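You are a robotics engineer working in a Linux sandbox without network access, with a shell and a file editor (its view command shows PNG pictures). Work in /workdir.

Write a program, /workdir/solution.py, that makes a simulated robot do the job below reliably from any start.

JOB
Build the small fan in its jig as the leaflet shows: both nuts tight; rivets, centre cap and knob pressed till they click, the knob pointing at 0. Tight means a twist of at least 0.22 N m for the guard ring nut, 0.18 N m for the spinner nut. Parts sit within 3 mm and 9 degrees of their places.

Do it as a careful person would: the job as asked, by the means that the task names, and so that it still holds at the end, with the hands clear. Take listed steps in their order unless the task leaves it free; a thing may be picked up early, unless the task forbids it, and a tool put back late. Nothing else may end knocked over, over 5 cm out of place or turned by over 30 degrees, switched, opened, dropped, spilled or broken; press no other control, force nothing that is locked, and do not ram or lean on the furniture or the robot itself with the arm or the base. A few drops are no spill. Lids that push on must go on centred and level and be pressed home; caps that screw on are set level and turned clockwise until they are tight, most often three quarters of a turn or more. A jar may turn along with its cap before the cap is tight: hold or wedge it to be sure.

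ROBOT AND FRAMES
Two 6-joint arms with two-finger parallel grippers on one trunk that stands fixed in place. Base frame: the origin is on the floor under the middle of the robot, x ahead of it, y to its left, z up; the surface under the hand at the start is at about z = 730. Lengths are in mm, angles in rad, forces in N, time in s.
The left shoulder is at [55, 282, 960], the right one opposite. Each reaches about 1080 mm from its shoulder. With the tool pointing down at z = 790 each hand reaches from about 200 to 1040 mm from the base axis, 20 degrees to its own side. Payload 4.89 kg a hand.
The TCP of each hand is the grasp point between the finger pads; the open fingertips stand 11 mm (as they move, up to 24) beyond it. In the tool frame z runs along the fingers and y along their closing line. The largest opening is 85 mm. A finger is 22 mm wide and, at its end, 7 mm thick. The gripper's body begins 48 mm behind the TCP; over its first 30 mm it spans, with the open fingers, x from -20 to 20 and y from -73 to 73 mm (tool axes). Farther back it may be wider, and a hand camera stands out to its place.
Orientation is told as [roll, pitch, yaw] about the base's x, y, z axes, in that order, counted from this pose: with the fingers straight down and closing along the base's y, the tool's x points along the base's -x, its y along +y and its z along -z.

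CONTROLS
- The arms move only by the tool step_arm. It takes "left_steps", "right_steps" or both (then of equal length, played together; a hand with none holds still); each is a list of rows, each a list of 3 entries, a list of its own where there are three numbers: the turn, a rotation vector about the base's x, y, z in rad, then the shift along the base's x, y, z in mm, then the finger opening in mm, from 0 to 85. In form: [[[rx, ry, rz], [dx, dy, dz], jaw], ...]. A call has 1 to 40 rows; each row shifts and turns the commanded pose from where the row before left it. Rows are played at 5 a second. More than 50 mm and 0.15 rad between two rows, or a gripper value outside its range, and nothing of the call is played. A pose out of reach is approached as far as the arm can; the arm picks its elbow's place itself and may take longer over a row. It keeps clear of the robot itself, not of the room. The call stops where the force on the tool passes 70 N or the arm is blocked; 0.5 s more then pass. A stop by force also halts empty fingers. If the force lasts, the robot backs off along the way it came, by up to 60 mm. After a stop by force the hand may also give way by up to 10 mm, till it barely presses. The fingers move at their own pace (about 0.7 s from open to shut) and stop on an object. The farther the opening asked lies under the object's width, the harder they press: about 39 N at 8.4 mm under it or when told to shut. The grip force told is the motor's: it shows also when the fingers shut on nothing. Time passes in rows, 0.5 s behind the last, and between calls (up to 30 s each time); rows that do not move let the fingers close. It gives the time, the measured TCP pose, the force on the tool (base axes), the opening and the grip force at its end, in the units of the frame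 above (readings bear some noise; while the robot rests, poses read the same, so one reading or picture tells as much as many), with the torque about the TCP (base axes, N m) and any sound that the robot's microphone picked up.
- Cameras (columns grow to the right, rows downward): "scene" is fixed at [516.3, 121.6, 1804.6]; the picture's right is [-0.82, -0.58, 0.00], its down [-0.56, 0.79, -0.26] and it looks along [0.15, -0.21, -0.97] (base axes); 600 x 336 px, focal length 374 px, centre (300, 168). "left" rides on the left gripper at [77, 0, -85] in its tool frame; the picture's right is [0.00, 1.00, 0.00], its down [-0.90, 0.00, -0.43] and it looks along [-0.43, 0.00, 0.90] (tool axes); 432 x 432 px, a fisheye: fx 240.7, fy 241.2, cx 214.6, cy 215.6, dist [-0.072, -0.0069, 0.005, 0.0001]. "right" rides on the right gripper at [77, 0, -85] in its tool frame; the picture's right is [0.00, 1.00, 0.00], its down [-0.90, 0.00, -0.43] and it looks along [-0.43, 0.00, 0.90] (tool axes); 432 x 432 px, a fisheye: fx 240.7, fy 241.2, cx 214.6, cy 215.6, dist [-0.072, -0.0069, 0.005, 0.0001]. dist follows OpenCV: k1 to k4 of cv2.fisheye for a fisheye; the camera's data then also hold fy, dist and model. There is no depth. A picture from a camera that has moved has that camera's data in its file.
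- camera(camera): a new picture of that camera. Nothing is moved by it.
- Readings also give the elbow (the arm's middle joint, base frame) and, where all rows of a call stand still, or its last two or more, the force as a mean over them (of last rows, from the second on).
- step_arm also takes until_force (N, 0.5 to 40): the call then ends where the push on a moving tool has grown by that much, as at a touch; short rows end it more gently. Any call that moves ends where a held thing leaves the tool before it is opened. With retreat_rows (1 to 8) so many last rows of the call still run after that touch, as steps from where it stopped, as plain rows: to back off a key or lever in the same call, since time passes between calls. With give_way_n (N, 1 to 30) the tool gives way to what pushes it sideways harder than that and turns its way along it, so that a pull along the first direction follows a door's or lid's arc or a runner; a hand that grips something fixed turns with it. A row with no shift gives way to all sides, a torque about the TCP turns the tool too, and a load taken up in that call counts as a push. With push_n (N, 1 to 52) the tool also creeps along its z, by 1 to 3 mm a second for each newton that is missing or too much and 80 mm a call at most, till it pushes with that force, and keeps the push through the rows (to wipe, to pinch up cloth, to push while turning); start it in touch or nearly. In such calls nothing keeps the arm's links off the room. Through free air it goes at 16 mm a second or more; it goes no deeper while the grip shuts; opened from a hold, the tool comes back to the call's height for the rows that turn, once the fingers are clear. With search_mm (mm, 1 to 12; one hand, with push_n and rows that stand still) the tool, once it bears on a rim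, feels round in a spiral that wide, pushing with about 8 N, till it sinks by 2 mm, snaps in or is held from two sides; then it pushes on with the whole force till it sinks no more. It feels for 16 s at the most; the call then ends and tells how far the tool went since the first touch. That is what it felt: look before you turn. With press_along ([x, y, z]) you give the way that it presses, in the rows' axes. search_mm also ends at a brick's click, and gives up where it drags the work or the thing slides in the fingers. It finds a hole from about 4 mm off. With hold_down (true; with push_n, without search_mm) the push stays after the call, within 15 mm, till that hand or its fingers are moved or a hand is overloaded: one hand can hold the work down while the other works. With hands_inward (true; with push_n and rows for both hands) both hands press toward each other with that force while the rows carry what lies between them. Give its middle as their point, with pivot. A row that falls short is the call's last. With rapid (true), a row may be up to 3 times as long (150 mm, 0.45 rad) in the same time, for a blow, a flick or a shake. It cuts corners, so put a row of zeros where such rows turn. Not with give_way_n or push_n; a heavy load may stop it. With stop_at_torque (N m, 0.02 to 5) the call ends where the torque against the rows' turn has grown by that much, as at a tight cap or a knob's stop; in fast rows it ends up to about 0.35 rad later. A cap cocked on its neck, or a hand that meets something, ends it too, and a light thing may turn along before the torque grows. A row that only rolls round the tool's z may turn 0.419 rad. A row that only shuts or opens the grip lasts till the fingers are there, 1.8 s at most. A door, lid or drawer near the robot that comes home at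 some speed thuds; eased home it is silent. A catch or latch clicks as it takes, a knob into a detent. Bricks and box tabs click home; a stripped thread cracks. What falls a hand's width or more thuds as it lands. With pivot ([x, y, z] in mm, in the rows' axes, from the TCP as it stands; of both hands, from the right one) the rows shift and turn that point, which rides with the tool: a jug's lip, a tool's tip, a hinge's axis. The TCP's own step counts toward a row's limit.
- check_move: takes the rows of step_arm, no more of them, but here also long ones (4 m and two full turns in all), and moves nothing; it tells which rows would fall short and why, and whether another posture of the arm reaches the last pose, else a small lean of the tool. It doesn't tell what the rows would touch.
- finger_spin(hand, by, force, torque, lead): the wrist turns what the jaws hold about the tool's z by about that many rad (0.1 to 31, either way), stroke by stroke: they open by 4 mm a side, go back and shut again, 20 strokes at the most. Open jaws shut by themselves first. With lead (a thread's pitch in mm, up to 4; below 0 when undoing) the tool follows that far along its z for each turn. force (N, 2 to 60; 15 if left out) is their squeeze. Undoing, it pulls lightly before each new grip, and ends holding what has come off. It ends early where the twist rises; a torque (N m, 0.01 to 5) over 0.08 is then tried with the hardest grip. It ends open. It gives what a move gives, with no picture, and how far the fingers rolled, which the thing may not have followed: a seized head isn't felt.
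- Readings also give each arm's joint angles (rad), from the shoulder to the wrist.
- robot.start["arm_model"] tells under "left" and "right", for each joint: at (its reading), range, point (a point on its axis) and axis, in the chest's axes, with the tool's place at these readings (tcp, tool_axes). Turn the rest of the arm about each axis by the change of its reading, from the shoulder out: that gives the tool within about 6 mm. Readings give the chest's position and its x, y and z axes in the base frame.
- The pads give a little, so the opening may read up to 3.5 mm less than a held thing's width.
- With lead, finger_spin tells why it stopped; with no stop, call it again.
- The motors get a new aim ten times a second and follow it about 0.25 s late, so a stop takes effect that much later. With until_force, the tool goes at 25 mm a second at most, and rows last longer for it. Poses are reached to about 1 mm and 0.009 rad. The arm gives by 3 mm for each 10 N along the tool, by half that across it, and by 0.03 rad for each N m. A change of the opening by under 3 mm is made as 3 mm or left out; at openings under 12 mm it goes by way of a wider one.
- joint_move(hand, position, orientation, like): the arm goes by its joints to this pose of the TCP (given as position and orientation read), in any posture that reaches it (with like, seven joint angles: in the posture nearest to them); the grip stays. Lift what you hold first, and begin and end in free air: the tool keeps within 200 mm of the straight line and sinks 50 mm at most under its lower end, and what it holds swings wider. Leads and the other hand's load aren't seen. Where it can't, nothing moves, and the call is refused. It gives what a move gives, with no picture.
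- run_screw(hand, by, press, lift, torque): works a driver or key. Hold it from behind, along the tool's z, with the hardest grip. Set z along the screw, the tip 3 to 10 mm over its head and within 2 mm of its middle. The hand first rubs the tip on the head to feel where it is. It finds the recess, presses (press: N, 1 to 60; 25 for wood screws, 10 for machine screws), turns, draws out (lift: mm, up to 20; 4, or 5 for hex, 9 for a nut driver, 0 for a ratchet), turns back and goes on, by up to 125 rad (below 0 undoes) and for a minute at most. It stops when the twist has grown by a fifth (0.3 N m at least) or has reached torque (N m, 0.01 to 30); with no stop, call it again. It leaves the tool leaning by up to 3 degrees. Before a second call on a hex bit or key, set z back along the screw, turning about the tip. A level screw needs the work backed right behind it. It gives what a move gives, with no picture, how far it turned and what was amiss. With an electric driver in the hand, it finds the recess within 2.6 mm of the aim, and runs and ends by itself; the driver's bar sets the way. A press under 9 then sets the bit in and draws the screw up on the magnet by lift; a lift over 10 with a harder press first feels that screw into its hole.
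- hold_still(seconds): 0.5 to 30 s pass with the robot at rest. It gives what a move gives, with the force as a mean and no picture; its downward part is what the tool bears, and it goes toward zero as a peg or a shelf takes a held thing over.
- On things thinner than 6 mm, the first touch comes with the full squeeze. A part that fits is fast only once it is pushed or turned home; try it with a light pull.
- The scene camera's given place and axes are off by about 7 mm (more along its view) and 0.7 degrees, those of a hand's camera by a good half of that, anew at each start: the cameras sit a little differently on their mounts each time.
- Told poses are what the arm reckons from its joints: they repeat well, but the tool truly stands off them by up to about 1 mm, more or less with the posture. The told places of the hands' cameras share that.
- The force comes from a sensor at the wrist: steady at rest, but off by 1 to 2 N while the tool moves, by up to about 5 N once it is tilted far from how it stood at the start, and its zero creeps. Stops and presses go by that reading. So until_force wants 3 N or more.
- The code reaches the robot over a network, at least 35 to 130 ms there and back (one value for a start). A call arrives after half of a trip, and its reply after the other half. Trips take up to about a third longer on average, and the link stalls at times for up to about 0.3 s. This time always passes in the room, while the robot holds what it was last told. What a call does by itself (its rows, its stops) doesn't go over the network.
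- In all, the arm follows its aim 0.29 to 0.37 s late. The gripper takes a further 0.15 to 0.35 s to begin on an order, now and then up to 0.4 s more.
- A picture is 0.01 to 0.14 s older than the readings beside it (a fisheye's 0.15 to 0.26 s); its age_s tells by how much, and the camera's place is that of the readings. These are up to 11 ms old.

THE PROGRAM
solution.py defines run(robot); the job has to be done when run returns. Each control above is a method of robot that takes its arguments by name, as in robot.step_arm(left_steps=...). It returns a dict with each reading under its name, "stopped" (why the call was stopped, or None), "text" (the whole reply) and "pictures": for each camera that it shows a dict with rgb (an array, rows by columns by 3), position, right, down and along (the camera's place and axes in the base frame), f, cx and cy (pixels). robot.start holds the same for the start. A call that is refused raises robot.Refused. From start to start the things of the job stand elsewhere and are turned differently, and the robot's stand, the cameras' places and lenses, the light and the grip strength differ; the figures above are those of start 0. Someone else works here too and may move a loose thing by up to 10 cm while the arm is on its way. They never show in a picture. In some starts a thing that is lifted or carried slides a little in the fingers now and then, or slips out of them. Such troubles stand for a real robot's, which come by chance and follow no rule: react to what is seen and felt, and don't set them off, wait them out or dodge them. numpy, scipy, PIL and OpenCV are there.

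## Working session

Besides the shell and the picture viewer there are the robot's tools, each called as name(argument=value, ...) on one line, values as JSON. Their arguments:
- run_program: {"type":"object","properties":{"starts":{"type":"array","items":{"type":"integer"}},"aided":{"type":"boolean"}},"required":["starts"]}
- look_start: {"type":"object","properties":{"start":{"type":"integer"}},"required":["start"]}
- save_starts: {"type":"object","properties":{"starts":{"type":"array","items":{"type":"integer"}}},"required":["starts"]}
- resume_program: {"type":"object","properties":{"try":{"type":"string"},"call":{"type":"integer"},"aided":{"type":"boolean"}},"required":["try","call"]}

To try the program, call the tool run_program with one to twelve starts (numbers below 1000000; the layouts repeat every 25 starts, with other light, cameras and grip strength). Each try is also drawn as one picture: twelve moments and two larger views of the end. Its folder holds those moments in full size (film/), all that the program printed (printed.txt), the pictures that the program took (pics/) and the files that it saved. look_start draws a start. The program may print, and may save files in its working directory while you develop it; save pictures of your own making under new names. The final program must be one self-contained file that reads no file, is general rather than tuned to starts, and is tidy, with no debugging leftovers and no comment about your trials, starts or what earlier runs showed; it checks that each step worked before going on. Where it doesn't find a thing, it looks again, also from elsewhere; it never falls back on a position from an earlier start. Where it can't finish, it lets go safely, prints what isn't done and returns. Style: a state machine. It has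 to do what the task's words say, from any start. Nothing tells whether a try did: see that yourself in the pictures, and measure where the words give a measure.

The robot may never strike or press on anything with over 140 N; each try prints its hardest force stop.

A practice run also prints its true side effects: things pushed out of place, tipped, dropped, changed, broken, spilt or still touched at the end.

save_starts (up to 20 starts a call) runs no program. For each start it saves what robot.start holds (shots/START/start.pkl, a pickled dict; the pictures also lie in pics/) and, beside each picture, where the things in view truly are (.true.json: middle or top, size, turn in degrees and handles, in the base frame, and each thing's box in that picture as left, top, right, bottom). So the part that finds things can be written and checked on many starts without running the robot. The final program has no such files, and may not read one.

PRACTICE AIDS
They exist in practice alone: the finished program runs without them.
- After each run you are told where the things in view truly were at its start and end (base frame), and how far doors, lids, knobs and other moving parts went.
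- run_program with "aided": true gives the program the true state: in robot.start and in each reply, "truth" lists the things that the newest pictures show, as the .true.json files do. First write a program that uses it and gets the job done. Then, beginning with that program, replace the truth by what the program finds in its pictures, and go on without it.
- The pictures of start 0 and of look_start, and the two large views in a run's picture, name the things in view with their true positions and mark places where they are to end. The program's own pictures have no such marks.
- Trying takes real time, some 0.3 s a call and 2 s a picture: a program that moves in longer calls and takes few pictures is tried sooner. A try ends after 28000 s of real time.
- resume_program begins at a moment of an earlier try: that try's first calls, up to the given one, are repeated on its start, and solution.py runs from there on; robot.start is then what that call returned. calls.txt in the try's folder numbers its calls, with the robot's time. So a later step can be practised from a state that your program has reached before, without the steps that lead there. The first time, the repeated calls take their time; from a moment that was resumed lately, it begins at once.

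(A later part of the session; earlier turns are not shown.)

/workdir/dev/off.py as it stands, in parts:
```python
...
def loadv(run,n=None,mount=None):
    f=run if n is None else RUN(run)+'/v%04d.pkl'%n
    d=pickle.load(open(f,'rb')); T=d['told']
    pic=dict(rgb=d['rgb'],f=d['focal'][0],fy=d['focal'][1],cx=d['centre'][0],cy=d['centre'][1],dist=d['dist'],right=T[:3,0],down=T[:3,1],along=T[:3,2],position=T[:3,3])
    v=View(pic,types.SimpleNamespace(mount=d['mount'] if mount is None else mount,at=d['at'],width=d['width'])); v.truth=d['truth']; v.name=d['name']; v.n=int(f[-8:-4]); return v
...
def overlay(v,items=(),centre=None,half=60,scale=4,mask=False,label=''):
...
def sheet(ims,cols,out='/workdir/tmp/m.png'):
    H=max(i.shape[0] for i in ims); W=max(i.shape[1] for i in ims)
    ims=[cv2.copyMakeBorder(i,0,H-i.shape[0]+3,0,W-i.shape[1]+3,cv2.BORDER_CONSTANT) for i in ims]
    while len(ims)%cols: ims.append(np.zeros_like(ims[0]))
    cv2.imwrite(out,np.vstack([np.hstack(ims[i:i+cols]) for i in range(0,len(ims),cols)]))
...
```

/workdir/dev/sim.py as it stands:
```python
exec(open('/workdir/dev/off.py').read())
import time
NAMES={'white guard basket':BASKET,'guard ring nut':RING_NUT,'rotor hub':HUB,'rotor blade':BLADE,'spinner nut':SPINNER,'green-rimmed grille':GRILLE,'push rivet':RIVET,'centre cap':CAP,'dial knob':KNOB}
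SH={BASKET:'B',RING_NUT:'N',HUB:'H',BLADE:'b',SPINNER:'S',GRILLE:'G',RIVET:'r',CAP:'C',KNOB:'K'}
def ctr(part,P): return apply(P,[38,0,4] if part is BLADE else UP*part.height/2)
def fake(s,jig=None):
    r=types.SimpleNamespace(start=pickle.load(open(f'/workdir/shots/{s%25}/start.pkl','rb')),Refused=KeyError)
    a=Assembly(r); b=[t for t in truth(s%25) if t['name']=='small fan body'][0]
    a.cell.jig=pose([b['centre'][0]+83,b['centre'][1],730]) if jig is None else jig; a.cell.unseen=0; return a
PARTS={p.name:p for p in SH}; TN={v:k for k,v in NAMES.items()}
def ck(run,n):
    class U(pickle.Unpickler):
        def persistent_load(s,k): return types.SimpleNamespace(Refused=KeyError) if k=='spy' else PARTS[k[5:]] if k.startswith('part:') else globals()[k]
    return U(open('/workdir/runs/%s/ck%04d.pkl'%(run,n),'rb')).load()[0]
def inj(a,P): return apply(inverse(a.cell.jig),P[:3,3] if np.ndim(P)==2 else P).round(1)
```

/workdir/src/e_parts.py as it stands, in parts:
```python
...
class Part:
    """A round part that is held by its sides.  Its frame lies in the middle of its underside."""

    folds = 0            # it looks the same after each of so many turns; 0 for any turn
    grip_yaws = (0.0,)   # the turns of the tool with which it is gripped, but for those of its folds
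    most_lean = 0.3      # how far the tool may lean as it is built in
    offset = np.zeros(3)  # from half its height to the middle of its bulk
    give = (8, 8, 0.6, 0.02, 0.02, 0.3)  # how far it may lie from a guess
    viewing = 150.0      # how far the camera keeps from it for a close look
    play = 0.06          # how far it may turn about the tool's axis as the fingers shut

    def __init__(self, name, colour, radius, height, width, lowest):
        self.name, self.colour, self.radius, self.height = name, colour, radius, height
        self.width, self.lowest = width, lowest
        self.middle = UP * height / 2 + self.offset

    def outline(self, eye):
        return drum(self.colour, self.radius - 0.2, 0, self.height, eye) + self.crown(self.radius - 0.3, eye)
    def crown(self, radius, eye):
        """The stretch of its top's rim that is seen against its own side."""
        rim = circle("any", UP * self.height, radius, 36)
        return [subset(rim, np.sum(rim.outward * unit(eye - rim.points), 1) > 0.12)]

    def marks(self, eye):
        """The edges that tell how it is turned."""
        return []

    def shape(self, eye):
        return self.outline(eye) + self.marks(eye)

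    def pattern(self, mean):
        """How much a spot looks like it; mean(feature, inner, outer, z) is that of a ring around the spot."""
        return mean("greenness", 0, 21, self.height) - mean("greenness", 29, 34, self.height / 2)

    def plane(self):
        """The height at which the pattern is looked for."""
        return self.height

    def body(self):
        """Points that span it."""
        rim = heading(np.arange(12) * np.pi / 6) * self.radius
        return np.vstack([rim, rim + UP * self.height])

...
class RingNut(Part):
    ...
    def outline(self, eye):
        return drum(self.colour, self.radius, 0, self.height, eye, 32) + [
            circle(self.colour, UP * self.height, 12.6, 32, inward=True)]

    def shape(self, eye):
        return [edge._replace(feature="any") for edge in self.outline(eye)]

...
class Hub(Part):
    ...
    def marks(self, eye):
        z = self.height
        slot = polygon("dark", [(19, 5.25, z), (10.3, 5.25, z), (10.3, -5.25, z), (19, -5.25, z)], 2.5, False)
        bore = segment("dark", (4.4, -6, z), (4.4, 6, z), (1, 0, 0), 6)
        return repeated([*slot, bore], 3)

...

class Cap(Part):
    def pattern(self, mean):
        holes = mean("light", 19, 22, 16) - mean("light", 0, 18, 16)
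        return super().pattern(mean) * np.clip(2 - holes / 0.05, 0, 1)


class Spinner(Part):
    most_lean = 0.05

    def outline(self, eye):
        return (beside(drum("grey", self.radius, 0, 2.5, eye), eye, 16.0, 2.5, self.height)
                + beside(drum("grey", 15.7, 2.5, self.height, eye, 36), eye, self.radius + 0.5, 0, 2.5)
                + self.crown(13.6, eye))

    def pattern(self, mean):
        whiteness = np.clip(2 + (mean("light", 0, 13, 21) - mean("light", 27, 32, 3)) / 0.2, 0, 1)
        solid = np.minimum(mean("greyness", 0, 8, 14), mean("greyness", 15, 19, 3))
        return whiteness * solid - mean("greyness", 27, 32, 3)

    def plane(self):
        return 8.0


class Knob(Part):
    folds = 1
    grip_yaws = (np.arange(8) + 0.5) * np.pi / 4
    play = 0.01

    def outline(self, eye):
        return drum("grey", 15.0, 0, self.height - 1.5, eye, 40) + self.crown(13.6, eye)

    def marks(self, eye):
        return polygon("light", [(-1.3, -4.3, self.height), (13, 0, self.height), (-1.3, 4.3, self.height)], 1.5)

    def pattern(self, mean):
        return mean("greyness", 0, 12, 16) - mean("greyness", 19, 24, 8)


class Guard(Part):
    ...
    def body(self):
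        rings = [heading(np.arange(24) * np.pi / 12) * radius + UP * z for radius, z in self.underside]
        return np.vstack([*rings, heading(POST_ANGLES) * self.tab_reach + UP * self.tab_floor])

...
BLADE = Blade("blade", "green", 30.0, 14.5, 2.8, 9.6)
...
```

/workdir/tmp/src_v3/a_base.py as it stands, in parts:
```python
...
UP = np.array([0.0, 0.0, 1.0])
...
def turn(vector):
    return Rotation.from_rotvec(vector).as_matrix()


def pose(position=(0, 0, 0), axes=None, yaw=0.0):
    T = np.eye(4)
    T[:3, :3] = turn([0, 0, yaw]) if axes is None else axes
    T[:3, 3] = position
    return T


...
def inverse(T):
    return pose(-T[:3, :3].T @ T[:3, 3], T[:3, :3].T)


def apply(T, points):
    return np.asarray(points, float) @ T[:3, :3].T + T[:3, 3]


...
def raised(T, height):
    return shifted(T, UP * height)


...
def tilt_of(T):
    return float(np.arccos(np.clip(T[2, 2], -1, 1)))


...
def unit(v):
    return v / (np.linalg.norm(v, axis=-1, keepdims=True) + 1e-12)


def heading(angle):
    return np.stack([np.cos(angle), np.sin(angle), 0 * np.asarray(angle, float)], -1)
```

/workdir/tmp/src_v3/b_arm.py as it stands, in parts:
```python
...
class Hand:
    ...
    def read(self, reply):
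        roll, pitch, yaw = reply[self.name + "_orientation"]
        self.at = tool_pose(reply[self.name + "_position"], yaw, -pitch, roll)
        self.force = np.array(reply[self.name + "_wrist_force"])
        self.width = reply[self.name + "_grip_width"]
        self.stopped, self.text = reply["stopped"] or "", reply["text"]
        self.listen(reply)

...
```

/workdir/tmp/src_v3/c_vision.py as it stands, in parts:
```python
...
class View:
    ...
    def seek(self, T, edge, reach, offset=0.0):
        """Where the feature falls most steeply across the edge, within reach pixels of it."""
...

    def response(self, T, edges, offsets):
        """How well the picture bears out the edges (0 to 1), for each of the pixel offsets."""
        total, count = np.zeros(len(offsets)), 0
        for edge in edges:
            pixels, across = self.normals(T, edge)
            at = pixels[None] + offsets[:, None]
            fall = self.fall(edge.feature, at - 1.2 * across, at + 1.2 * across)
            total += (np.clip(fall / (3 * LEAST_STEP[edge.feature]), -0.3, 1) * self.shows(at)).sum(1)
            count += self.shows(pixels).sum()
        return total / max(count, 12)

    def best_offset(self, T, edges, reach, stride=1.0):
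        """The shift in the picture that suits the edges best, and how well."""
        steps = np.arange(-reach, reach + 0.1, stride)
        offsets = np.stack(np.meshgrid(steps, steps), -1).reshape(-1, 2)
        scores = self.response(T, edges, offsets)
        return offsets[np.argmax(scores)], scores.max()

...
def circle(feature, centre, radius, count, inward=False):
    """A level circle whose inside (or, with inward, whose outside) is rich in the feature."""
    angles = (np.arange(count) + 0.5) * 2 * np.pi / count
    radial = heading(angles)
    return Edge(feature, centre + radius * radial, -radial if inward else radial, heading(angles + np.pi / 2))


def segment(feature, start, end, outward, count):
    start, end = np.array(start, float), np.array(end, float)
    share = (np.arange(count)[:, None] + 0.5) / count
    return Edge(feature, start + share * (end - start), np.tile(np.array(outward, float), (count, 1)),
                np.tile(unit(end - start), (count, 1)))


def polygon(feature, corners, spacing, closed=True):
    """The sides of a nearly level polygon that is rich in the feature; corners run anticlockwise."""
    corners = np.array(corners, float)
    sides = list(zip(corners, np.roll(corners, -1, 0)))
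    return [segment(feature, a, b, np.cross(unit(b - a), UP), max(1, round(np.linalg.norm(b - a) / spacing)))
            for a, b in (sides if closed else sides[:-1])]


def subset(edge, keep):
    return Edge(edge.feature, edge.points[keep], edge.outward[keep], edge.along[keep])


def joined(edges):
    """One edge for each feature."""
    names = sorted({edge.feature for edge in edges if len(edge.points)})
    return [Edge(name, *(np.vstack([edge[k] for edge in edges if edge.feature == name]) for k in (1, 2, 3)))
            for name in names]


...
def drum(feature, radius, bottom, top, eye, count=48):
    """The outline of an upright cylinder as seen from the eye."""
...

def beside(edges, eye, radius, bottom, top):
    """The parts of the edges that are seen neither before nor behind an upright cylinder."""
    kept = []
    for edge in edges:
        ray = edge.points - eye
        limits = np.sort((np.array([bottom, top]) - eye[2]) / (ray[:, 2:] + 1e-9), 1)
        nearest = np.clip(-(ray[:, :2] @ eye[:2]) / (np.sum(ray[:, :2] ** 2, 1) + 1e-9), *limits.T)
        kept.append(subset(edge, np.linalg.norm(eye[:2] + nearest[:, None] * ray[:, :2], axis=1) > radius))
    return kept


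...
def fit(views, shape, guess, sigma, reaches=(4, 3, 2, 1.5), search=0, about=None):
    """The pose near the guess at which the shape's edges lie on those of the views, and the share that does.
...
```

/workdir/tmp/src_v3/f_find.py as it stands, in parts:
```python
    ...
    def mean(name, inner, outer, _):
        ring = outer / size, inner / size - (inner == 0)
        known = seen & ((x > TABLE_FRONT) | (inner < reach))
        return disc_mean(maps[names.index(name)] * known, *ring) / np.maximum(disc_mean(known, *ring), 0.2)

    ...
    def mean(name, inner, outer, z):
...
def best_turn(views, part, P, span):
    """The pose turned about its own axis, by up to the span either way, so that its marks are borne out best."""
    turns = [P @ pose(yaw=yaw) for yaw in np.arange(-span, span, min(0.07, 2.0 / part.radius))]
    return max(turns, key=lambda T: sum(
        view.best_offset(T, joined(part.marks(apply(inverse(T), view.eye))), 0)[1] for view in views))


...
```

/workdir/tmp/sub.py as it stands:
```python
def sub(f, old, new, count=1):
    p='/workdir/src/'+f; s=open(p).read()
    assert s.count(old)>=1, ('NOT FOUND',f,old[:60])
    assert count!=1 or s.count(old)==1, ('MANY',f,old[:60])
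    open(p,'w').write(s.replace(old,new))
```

```bash
cd /workdir && grep -h "^DROP" runs/024_*/log.txt | sed 's/DROP //; s/ \+/ /g; s/\. / /g' | cut -c1-110
```

```text
blade row 2 up 108 from [-107 -142.] to [-138 -150 13.] tilt 13 yaw -1.0 views [53, 55]
trouble blade no grasp fits
blade row 3 up 125 from [-97 -77.] to [-178 -108 23.] tilt 30 yaw -9.0 views [80, 82]
not seen blade
blade row 3 up 72 from [ -84 -174.] to [-149 -224 13.] tilt 13 yaw -3.0 views [104, 106]
blade row 8 up 127 from [ 6 -69.] to [ -62 -124 14.] tilt 24 yaw 0.0 views [124, 126]
trouble blade no grasp fits
centre cap row 3 up 73 from [-129 279.] to [-159 345 17.] tilt 0 yaw 44.0 views [151, 153]
centre cap row 7 up 119 from [-75 162.] to [-101 218 17.] tilt 0 yaw 32.0 views [171, 173]
trouble centre cap it is no longer where it was
knob row 1 up 63 from [-155 260.] to [-188 319 17.] tilt 0 yaw -10.0 views [201, 203]
knob row 4 up 87 from [-117 200.] to [-135 333 17.] tilt 0 yaw 94.0 views [221, 223]
knob row 4 up 62 from [-107 263.] to [-122 306 17.] tilt 0 yaw 68.0 views [241, 243]
knob row 6 up 76 from [-86 211.] to [-97 241 17.] tilt 0 yaw 37.0 views [261, 263]
spinner nut row 8 up 128 from [-52 75.] to [-107 102 24.] tilt 124 yaw 117.0 views [281, 283]
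end 1
hub row 4 up 127 from [-93 96.] to [-169 196 18.] tilt 180 yaw 158.0 views [301, 303]
end 0
guard ring nut row 2 up 128 from [-124 73.] to [-153 89 16.] tilt 0 yaw -95.0 views [321, 323]
guard ring nut row 7 up 156 from [-17 11.] to [-66 45 16.] tilt 0 yaw -129.0 views [341, 343]
trouble guard ring nut no grasp fits
blade row 7 up 125 from [-15 -38.] to [-167 -59 30.] tilt 109 yaw 162.0 views [51, 53]
end 0
blade row 9 up 119 from [ 14 -42.] to [-65 -64 13.] tilt 13 yaw 7.0 views [71, 73]
trouble blade no grasp fits
blade row 6 up 119 from [ -39 -122.] to [-65 -64 13.] tilt 13 yaw 7.0 views [98, 100]
trouble blade no grasp fits
trouble centre cap the left hand was held up: stopped in row 8 (left hand): the held thing left the tool; the 
knob row 6 up 128 from [-79 143.] to [-89 144 17.] tilt 0 yaw 124.0 views [139, 141]
knob row 9 up 128 from [-51 83.] to [-58 103 17.] tilt 0 yaw -178.0 views [159, 161]
knob row 6 up 130 from [-34 59.] to [-47 83 17.] tilt 0 yaw -166.0 views [179, 181]
trouble knob no grasp fits
spinner nut row 5 up 129 from [-122 139.] to [-146 175 29.] tilt 34 yaw -24.0 views [206, 208]
end 0
trouble hub the fingers met something on the way down
guard ring nut row 0 up 122 from [-153 91.] to [-168 101 16.] tilt 0 yaw -95.0 views [242, 244]
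guard ring nut row 0 up 92 from [-145 86.] to [-166 101 16.] tilt 0 yaw -94.0 views [264, 266]
guard ring nut row 8 up 156 from [-17 10.] to [-53 39 16.] tilt 0 yaw -66.0 views [284, 286]
trouble guard ring nut no grasp fits
blade row 6 up 124 from [-107 -88.] to [-143 -134 16.] tilt 6 yaw 22.0 views [53, 55]
blade row 4 up 129 from [-103 -79.] to [-132 -133 17.] tilt 5 yaw 41.0 views [73, 75]
blade row 5 up 129 from [-87 -47.] to [-143 -80 26.] tilt 140 yaw 129.0 views [93, 95]
end 1
not seen blade
blade row 5 up 92 from [-110 -147.] to [-143 -80 26.] tilt 140 yaw 129.0 views [117, 119]
end 1
centre cap row 6 up 90 from [-130 239.] to [-159 307 17.] tilt 0 yaw -79.0 views [138, 140]
end 0
knob row 3 up 81 from [-159 191.] to [-186 245 17.] tilt 0 yaw -177.0 views [158, 160]
knob row 2 up 77 from [-133 174.] to [-166 224 17.] tilt 0 yaw -166.0 views [178, 180]
knob row 6 up 128 from [-64 86.] to [-50 178 17.] tilt 180 yaw 47.0 views [198, 200]
end 0
spinner nut row 4 up 128 from [-89 86.] to [-129 123 19.] tilt 0 yaw 7.0 views [218, 220]
spinner nut row 5 up 129 from [-57 55.] to [-116 110 28.] tilt 30 yaw 38.0 views [238, 240]
end 0
hub row 5 up 127 from [-118 95.] to [-149 122 18.] tilt 0 yaw 52.0 views [259, 261]
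hub row 8 up 143 from [-30 24.] to [-17 65 34.] tilt 90 yaw -168.0 views [279, 281]
end 0
trouble guard ring nut the fingers met something on the way down
blade row 5 up 119 from [-55 -99.] to [-120 -141 13.] tilt 13 yaw 1.0 views [57, 59]
trouble blade no grasp fits
blade row 7 up 126 from [-15 -37.] to [-70 -50 13.] tilt 13 yaw 4.0 views [84, 86]
trouble blade no grasp fits
blade row 6 up 119 from [ -39 -123.] to [-70 -50 13.] tilt 13 yaw 4.0 views [111, 113]
trouble blade no grasp fits
centre cap row 9 up 129 from [-61 129.] to [-125 186 25.] tilt 155 yaw -66.0 views [138, 140]
end 1
knob row 0 up 57 from [-147 264.] to [-168 304 17.] tilt 0 yaw -70.0 views [158, 160]
end 0
spinner nut row 1 up 70 from [-130 188.] to [-170 245 19.] tilt 0 yaw -90.0 views [178, 180]
spinner nut row 5 up 128 from [-91 132.] to [-95 188 37.] tilt 103 yaw -74.0 views [198, 200]
end 0
hub row 3 up 127 from [-108 112.] to [-148 149 27.] tilt 24 yaw -86.0 views [218, 220]
hub row 5 up 127 from [-58 59.] to [-104 123 18.] tilt 180 yaw 154.0 views [238, 240]
end 0
guard ring nut row 9 up 156 from [0 1.] to [-50 82 16.] tilt 180 yaw 69.0 views [258, 260]
end 1
```

```bash
cd /workdir && cat > tmp/t2.py <<'E'
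exec(open('/workdir/dev/sim.py').read())
import re
ims=[]
for d in sorted(glob.glob('/workdir/runs/024*')):
    for l in open(d+'/log.txt'):
        g=re.match(r'DROP (.*) row.*tilt (\d+).*views \[(\d+), (\d+)\]',l)
        if g and int(g[2])>28:
            v=loadv(d,int(g[3])); part=PARTS[g[1]]
            t=[t for t in v.truth if t['name']==TN[part] and abs(t['tilt']-int(g[2]))<2][0]
            ims.append(overlay(v,[],np.array(t['centre'],float),64 if part is BLADE else 48,2.25 if part is BLADE else 3,label='%s %s t%s'%(d[-3:],SH[part],g[2])))
sheet(ims,5)
E
python3 tmp/t2.py
```

```text
(no output)
```

View /workdir/tmp/m.png

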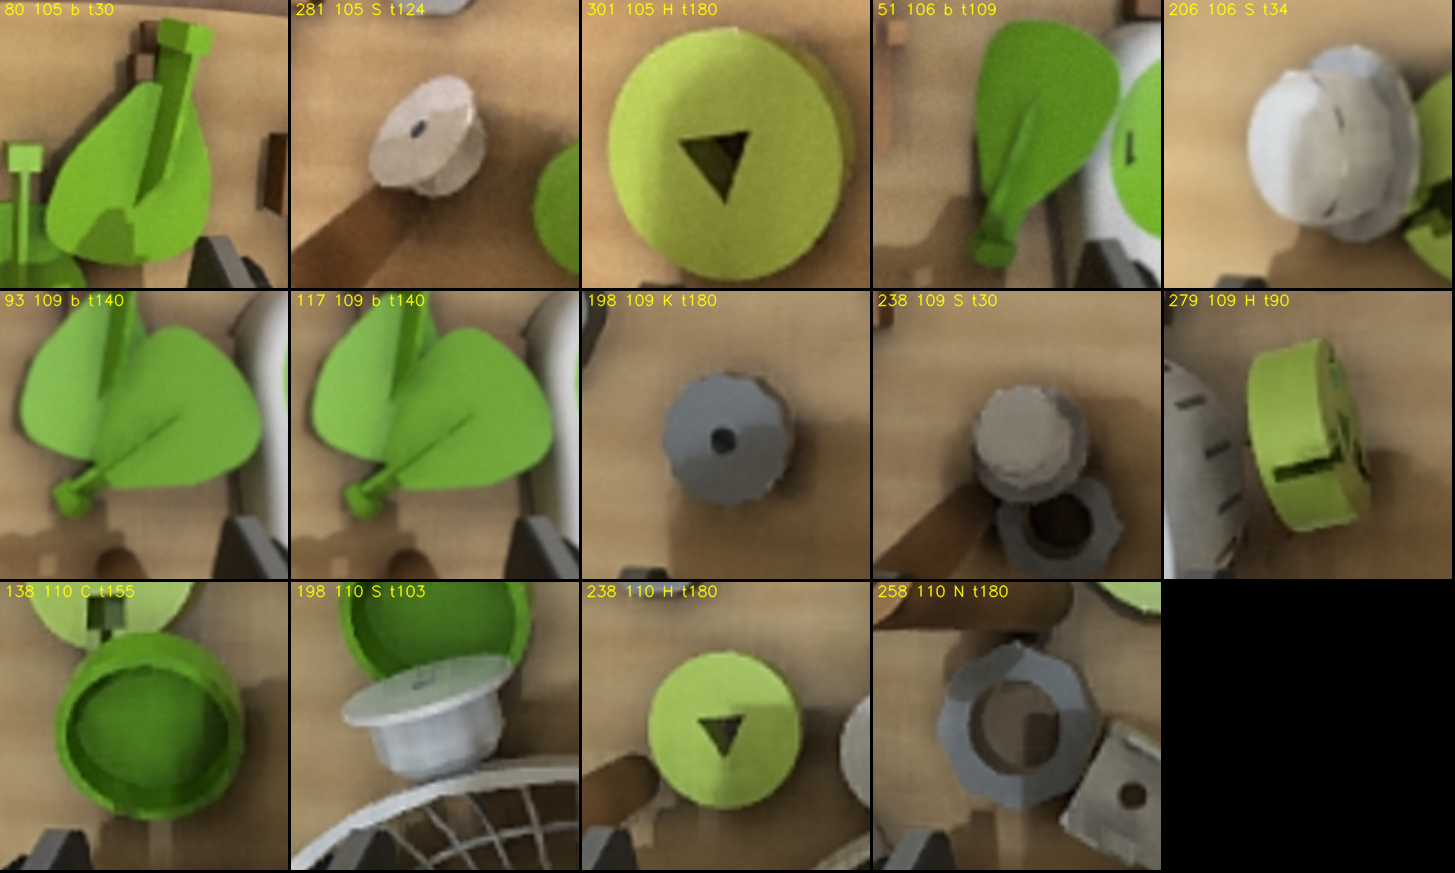

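```bash
cd /workdir && cat > tmp/t3.py <<'E'
exec(open('/workdir/dev/sim.py').read())
ims=[]
for d,ns in (('024_start109',(93,95)),('024_start106',(51,53)),('024_start105',(80,82)),('024_start110',(57,59))):
    for n in ns:
        v=loadv('/workdir/runs/'+d,n); L=[t for t in v.truth if t['name']=='rotor blade' and t['tilt']>8]; t=max(L,key=lambda t:t['tilt'])
        if n==ns[0]: print({k:t[k] for k in t if k not in('box','name')})
        ims.append(overlay(v,[],np.array(t['centre'],float),75,2.8))
sheet(ims,4)
E
python3 tmp/t3.py
```

```text
{'centre': [674.0, -88.0, 756.0], 'size': [84.0, 56.0, 21.0], 'yaw': 129.0, 'tilt': 140, 'foot_top_z': [724.0, 788.0]}
{'centre': [601.0, -117.0, 760.0], 'size': [84.0, 56.0, 21.0], 'yaw': 162.0, 'tilt': 109, 'foot_top_z': [727.0, 794.0]}
{'centre': [591.0, -116.0, 753.0], 'size': [84.0, 56.0, 21.0], 'yaw': -9.0, 'tilt': 30, 'foot_top_z': [723.0, 783.0]}
{'centre': [597.0, -249.0, 743.0], 'size': [84.0, 56.0, 21.0], 'yaw': 1.0, 'tilt': 13, 'foot_top_z': [726.0, 760.0]}
```

View /workdir/tmp/m.png

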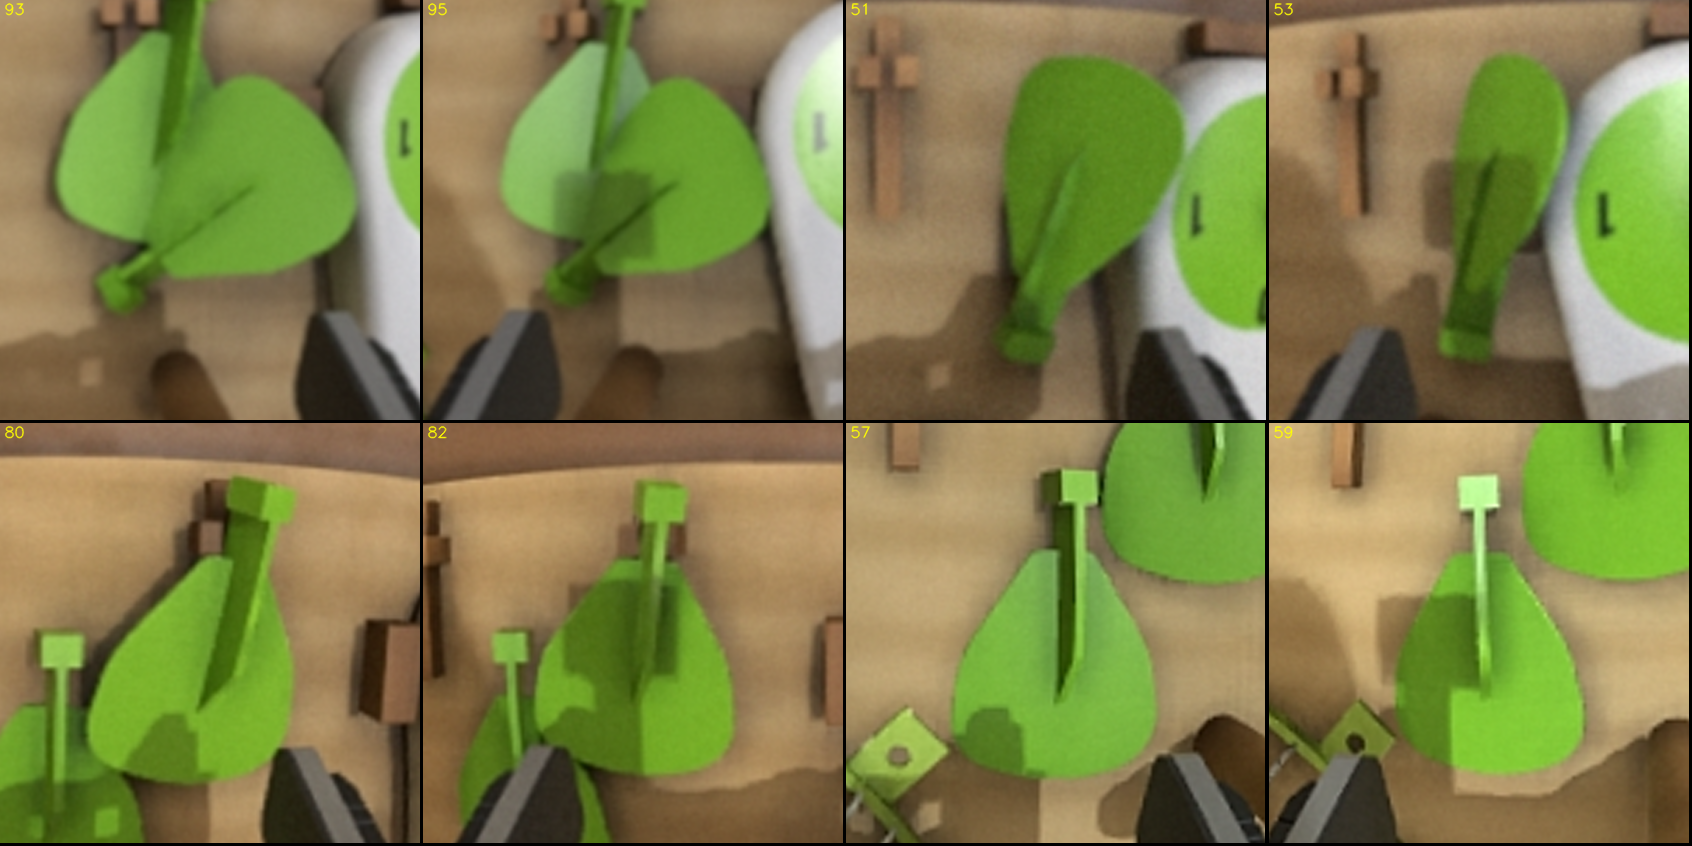

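```bash
cd /workdir && cat > tmp/ed.py <<'E'
exec(open('/workdir/tmp/sub.py').read())
# ---- vision
sub('c_vision.py','''    def response(self, T, edges, offsets):
        """How well the picture bears out the edges (0 to 1), for each of the pixel offsets."""''','''    def response(self, T, edges, offsets, slack):
        """How well the picture bears out the edges (0 to 1) within slack pixels, for each of the pixel offsets."""''')
sub('c_vision.py','at - 1.2 * across, at + 1.2 * across','at - slack * across, at + slack * across')
sub('c_vision.py','''        scores = self.response(T, edges, offsets)
''','''        scores = self.response(T, edges, offsets, 1.2 if stride < 3 else stride)
''')
sub('c_vision.py','''def beside(edges, eye''','''def block(feature, lower, upper, eye, spacing):
    """The outline of a box between two corners, as seen from the eye."""
    bounds, edges, axes = np.array([lower, upper], float), [], np.eye(3)
    seen = np.array([eye < bounds[0], eye > bounds[1]])
    for along, (a, b) in enumerate(((1, 2), (0, 2), (0, 1))):
        for i, j in ((0, 0), (0, 1), (1, 0), (1, 1)):
            if seen[i, a] != seen[j, b]:
                ends = bounds * axes[along] + bounds[i] * axes[a] + bounds[j] * axes[b]
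                outward = (2 * i - 1) * axes[a] + (2 * j - 1) * axes[b]
                edges.append(segment(feature, *ends, outward, round(np.ptp(bounds[:, along]) / spacing)))
    return edges


def beside(edges, eye''')
# ---- parts
sub('e_parts.py','''        """The stretch of its top's rim that is seen against its own side."""
        rim = circle("any", UP * self.height, radius, 36)
        return [subset(rim, np.sum(rim.outward * unit(eye - rim.points), 1) > 0.12)]
''','''        """The stretch of its top's rim, or from below its underside's, that is seen against its own side."""
        rim = circle("any", UP * self.height, radius, 36) if eye[2] > 0 else circle("any", 0, self.sole, 36)
        return [subset(rim, (np.sum(rim.outward * unit(eye - rim.points), 1) > 0.12)
                       & (abs(eye[2] - self.height / 2) > self.height))]
''')
sub('e_parts.py','''        self.middle = UP * height / 2 + self.offset
''','''        self.middle, self.sole = UP * height / 2 + self.offset, radius - 0.5
''')
sub('e_parts.py','''    def shape(self, eye):
        return self.outline(eye) + self.marks(eye)

    def pattern(self, mean):
        """How much''','''    def shape(self, eye):
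        return self.outline(eye) + self.marks(eye)

    def any_side(self, eye):
        """The edges that are seen from any side, and that tell its top from its underside."""
        steep = unit(eye - self.middle)[2]
        hollow = [circle("dark", 0, self.hollow, int(8 + self.hollow))] if steep < -0.4 and self.hollow else []
        return (self.shape(eye) if steep > 0.4 else self.outline(eye)) + hollow

    def pattern(self, mean):
        """How much''')
sub('e_parts.py','''    play = 0.06          # how''','''    hollow = 0.0         # the radius of the round hole in its underside
    play = 0.06          # how''')
sub('e_parts.py','''        return drum(self.colour, self.radius, 0, self.height, eye, 32) + [
            circle(self.colour, UP * self.height, 12.6, 32, inward=True)]
''','''        bore = [circle(self.colour, UP * self.height * (eye[2] > 0), 12.6, 32, inward=True)]
        return drum(self.colour, self.radius, 0, self.height, eye, 32) + bore * int(abs(unit(eye)[2]) > 0.3)
''')
sub('e_parts.py','''class Cap(Part):
''','''class Cap(Part):
    hollow = 21.0

''')
sub('e_parts.py','''class Spinner(Part):
    most_lean = 0.05
''','''class Spinner(Part):
    most_lean = 0.05
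    hollow = 2.5
''')
sub('e_parts.py','''    play = 0.01

    def outline(self, eye):
        return drum("grey", 15.0''','''    hollow = 3.0
    play = 0.01

    def outline(self, eye):
        return drum("grey", 15.0''')
sub('e_parts.py','''    def pattern(self, mean):
        return mean("greenness", 0, 24, 5)''','''    def any_side(self, eye):
        sight, slant = unit(eye - self.middle), np.array([0.0, -0.28, 0.96])
        rib = [segment("any", (6, np.sign(sight[1]) * 1.4, z), (45, np.sign(sight[1]) * 1.4, z), UP + sight, 20)
               for z in [self.height] if sight @ slant > 0.1]
        foot = block("green", (-4, -5, 0), (4, 5, self.height), eye, 1.5)
        plate = np.vstack([(17, -6, 2.8), self.plate(), (17, 6, 6.2)])
        return rib + foot + polygon("green", plate, 4, False)

    def pattern(self, mean):
        return mean("greenness", 0, 24, 5)''')
E
python3 tmp/ed.py
cat > tmp/tumble.py <<'E'
def attitudes(part):
    """Rotations spread over all the attitudes that look different."""
    count, yaws = (70, np.arange(20) * np.pi / 10) if part is BLADE else (160, [0.0])
    tilts = np.arccos(np.linspace(1, -1, count))
    return [Rotation.from_euler("zyz", [yaw, tilt, 2.4 * k]).as_matrix() for k, tilt in enumerate(tilts) for yaw in yaws]


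def evidence(views, part, P):
    """The edge points that the views bear out, less those that they do not, per view."""
    total = 0.0
    for view in views:
        for edge in joined(part.any_side(apply(inverse(P), view.eye))):
            found, across, good, seen = view.seek(P, edge, 1.5)
            total += np.sum(good) - 0.7 * np.sum(seen & ~good)
    return total / len(views)


def locate_tumbled(views, part, spot, floor):
    """The pose of a part that may lie any way up near the spot, on a floor of about that height."""
    def promise(P):
        return sum(view.best_offset(P, joined(part.any_side(apply(inverse(P), view.eye))), 20, 4.0)[1] for view in views)

    def refit(P, give, reaches, search=0):
        return fit(views, part.any_side, P, give, reaches, search, pose(apply(P, part.middle)))

    guesses = [pose(spot, R) @ pose(-part.middle) for R in attitudes(part)]
    guesses = [raised(P, floor - apply(P, part.body())[:, 2].min()) for P in guesses]
    rough = [refit(P, (15, 15, 15, 0.2, 0.2, 0.2), (7, 5, 4, 3), 20) for P in sorted(guesses, key=promise)[-16:]]
    flip = pose(part.middle, turn([np.pi, 0, 0])) @ pose(-part.middle)
    fits = []
    for P, _ in sorted(rough, key=lambda result: result[1])[-4:]:
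        for T in (P, P @ flip):
            if part.marks(views[0].eye):
                T = best_turn(views, part, T, np.pi / part.folds)
            fits.append(refit(T, (4, 4, 4, 0.1, 0.1, 0.1), (4, 3, 2, 1.5)))
    global ALL; ALL=[(round(evidence(views,part,P)),round(s,2),round(np.degrees(tilt_of(P)))) for P,s in fits]
    return max(fits, key=lambda result: evidence(views, part, result[0]))
E
cat > tmp/t4.py <<'E'
exec(open('/workdir/dev/sim.py').read()); exec(open('/workdir/tmp/tumble.py').read())
import re
from multiprocessing import Pool
cases=[]
for d in sorted(glob.glob('/workdir/runs/024*')):
    for l in open(d+'/log.txt'):
        g=re.match(r'DROP (.*) row.*tilt (\d+) yaw (\S+) views \[(\d+), (\d+)\]',l)
        if g and (int(g[2])>14 or len(sys.argv)>1): cases.append((d,g[1],int(g[2]),float(g[3]),int(g[4]),int(g[5])))
def one(c):
    d,name,tilt,yaw,n,m=c; V=[loadv(d,n),loadv(d,m)]; part=PARTS[name]; rng=np.random.default_rng(n)
    t=[t for t in V[0].truth if t['name']==TN[part] and t['tilt']==tilt and abs(t['yaw']-yaw)<2][0]; c=np.array(t['centre'],float)
    spot=c+heading(np.radians(yaw))*15*(part is BLADE)+rng.normal(0,4,3)
    t0=time.time(); P,share=locate_tumbled(V,part,spot,739.0)
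    s='%s %d %s t%d -> t%.0f err %s share %.2f %.0fs'%(d[-3:],n,SH[part],tilt,np.degrees(tilt_of(P)),(ctr(part,P)-c).round(),share,time.time()-t0)
    return s+' '+str(sorted(set(ALL),reverse=True)[:4]),overlay(V[0],[(part.any_side,P)],c,64 if part is BLADE else 48,2.25 if part is BLADE else 3,label='%s t%d'%(d[-3:],tilt))
with Pool(2) as p: R=p.map(one,cases,1)
for s,_ in R: print(s)
sheet([r[1] for r in R][:18],6)
E
python3 tmp/t4.py
```

```text
105 80 b t30 -> t29 err [1. 0. 0.] share 0.72 7s [(81, 0.72, 29), (60, 0.64, 149), (23, 0.35, 74), (20, 0.39, 46)]
105 124 b t24 -> t24 err [ 1.  0. -1.] share 0.79 7s [(89, 0.79, 24), (70, 0.67, 155)]
105 281 S t124 -> t126 err [ 1.  0. -1.] share 0.62 1s [(56, 0.62, 126), (54, 0.58, 126), (53, 0.61, 126), (53, 0.59, 126)]
105 301 H t180 -> t178 err [1. 1. 1.] share 0.74 1s [(55, 0.74, 178), (53, 0.75, 177), (53, 0.6, 2), (48, 0.75, 177)]
106 51 b t109 -> t112 err [ 0.  0. -0.] share 0.71 7s [(81, 0.71, 112), (77, 0.62, 69), (76, 0.62, 69), (75, 0.63, 69)]
106 206 S t34 -> t8 err [-1.  6.  2.] share 0.67 1s [(33, 0.67, 8), (32, 0.69, 8), (32, 0.66, 7), (31, 0.66, 8)]
109 93 b t140 -> t39 err [ 1.  3. -3.] share 0.62 7s [(68, 0.62, 39), (65, 0.73, 140)]
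109 117 b t140 -> t140 err [-0.  1.  0.] share 0.68 7s [(63, 0.68, 140), (60, 0.6, 40), (58, 0.58, 41), (57, 0.57, 41)]
109 198 K t180 -> t170 err [1. 1. 2.] share 0.74 2s [(53, 0.74, 170), (51, 0.75, 169), (51, 0.74, 169), (19, 0.51, 18)]
109 238 S t30 -> t161 err [  7.   2. -16.] share 0.68 1s [(40, 0.68, 161), (38, 0.73, 14), (38, 0.72, 15), (38, 0.66, 163)]
109 279 H t90 -> t90 err [-0.  0.  1.] share 0.80 2s [(69, 0.86, 90), (69, 0.84, 90), (69, 0.82, 90), (69, 0.8, 90)]
110 138 C t155 -> t20 err [ 1.  0. -3.] share 0.81 1s [(60, 0.81, 20), (58, 0.64, 164), (58, 0.63, 166), (57, 0.86, 20)]
110 198 S t103 -> t104 err [-1. -0. -1.] share 0.67 1s [(39, 0.67, 104), (39, 0.66, 104), (18, 0.34, 91), (4, 0.34, 87)]
110 218 H t24 -> t22 err [-1.  0.  0.] share 0.79 2s [(84, 0.79, 22), (36, 0.58, 159), (36, 0.57, 159), (36, 0.55, 159)]
110 238 H t180 -> t14 err [ 1. -0.  3.] share 0.51 1s [(52, 0.51, 14), (50, 0.77, 179), (50, 0.76, 180), (48, 0.76, 160)]
110 258 N t180 -> t8 err [-0.  0. -0.] share 0.89 1s [(65, 0.89, 8), (65, 0.88, 8), (64, 0.86, 8), (60, 0.83, 173)]
```

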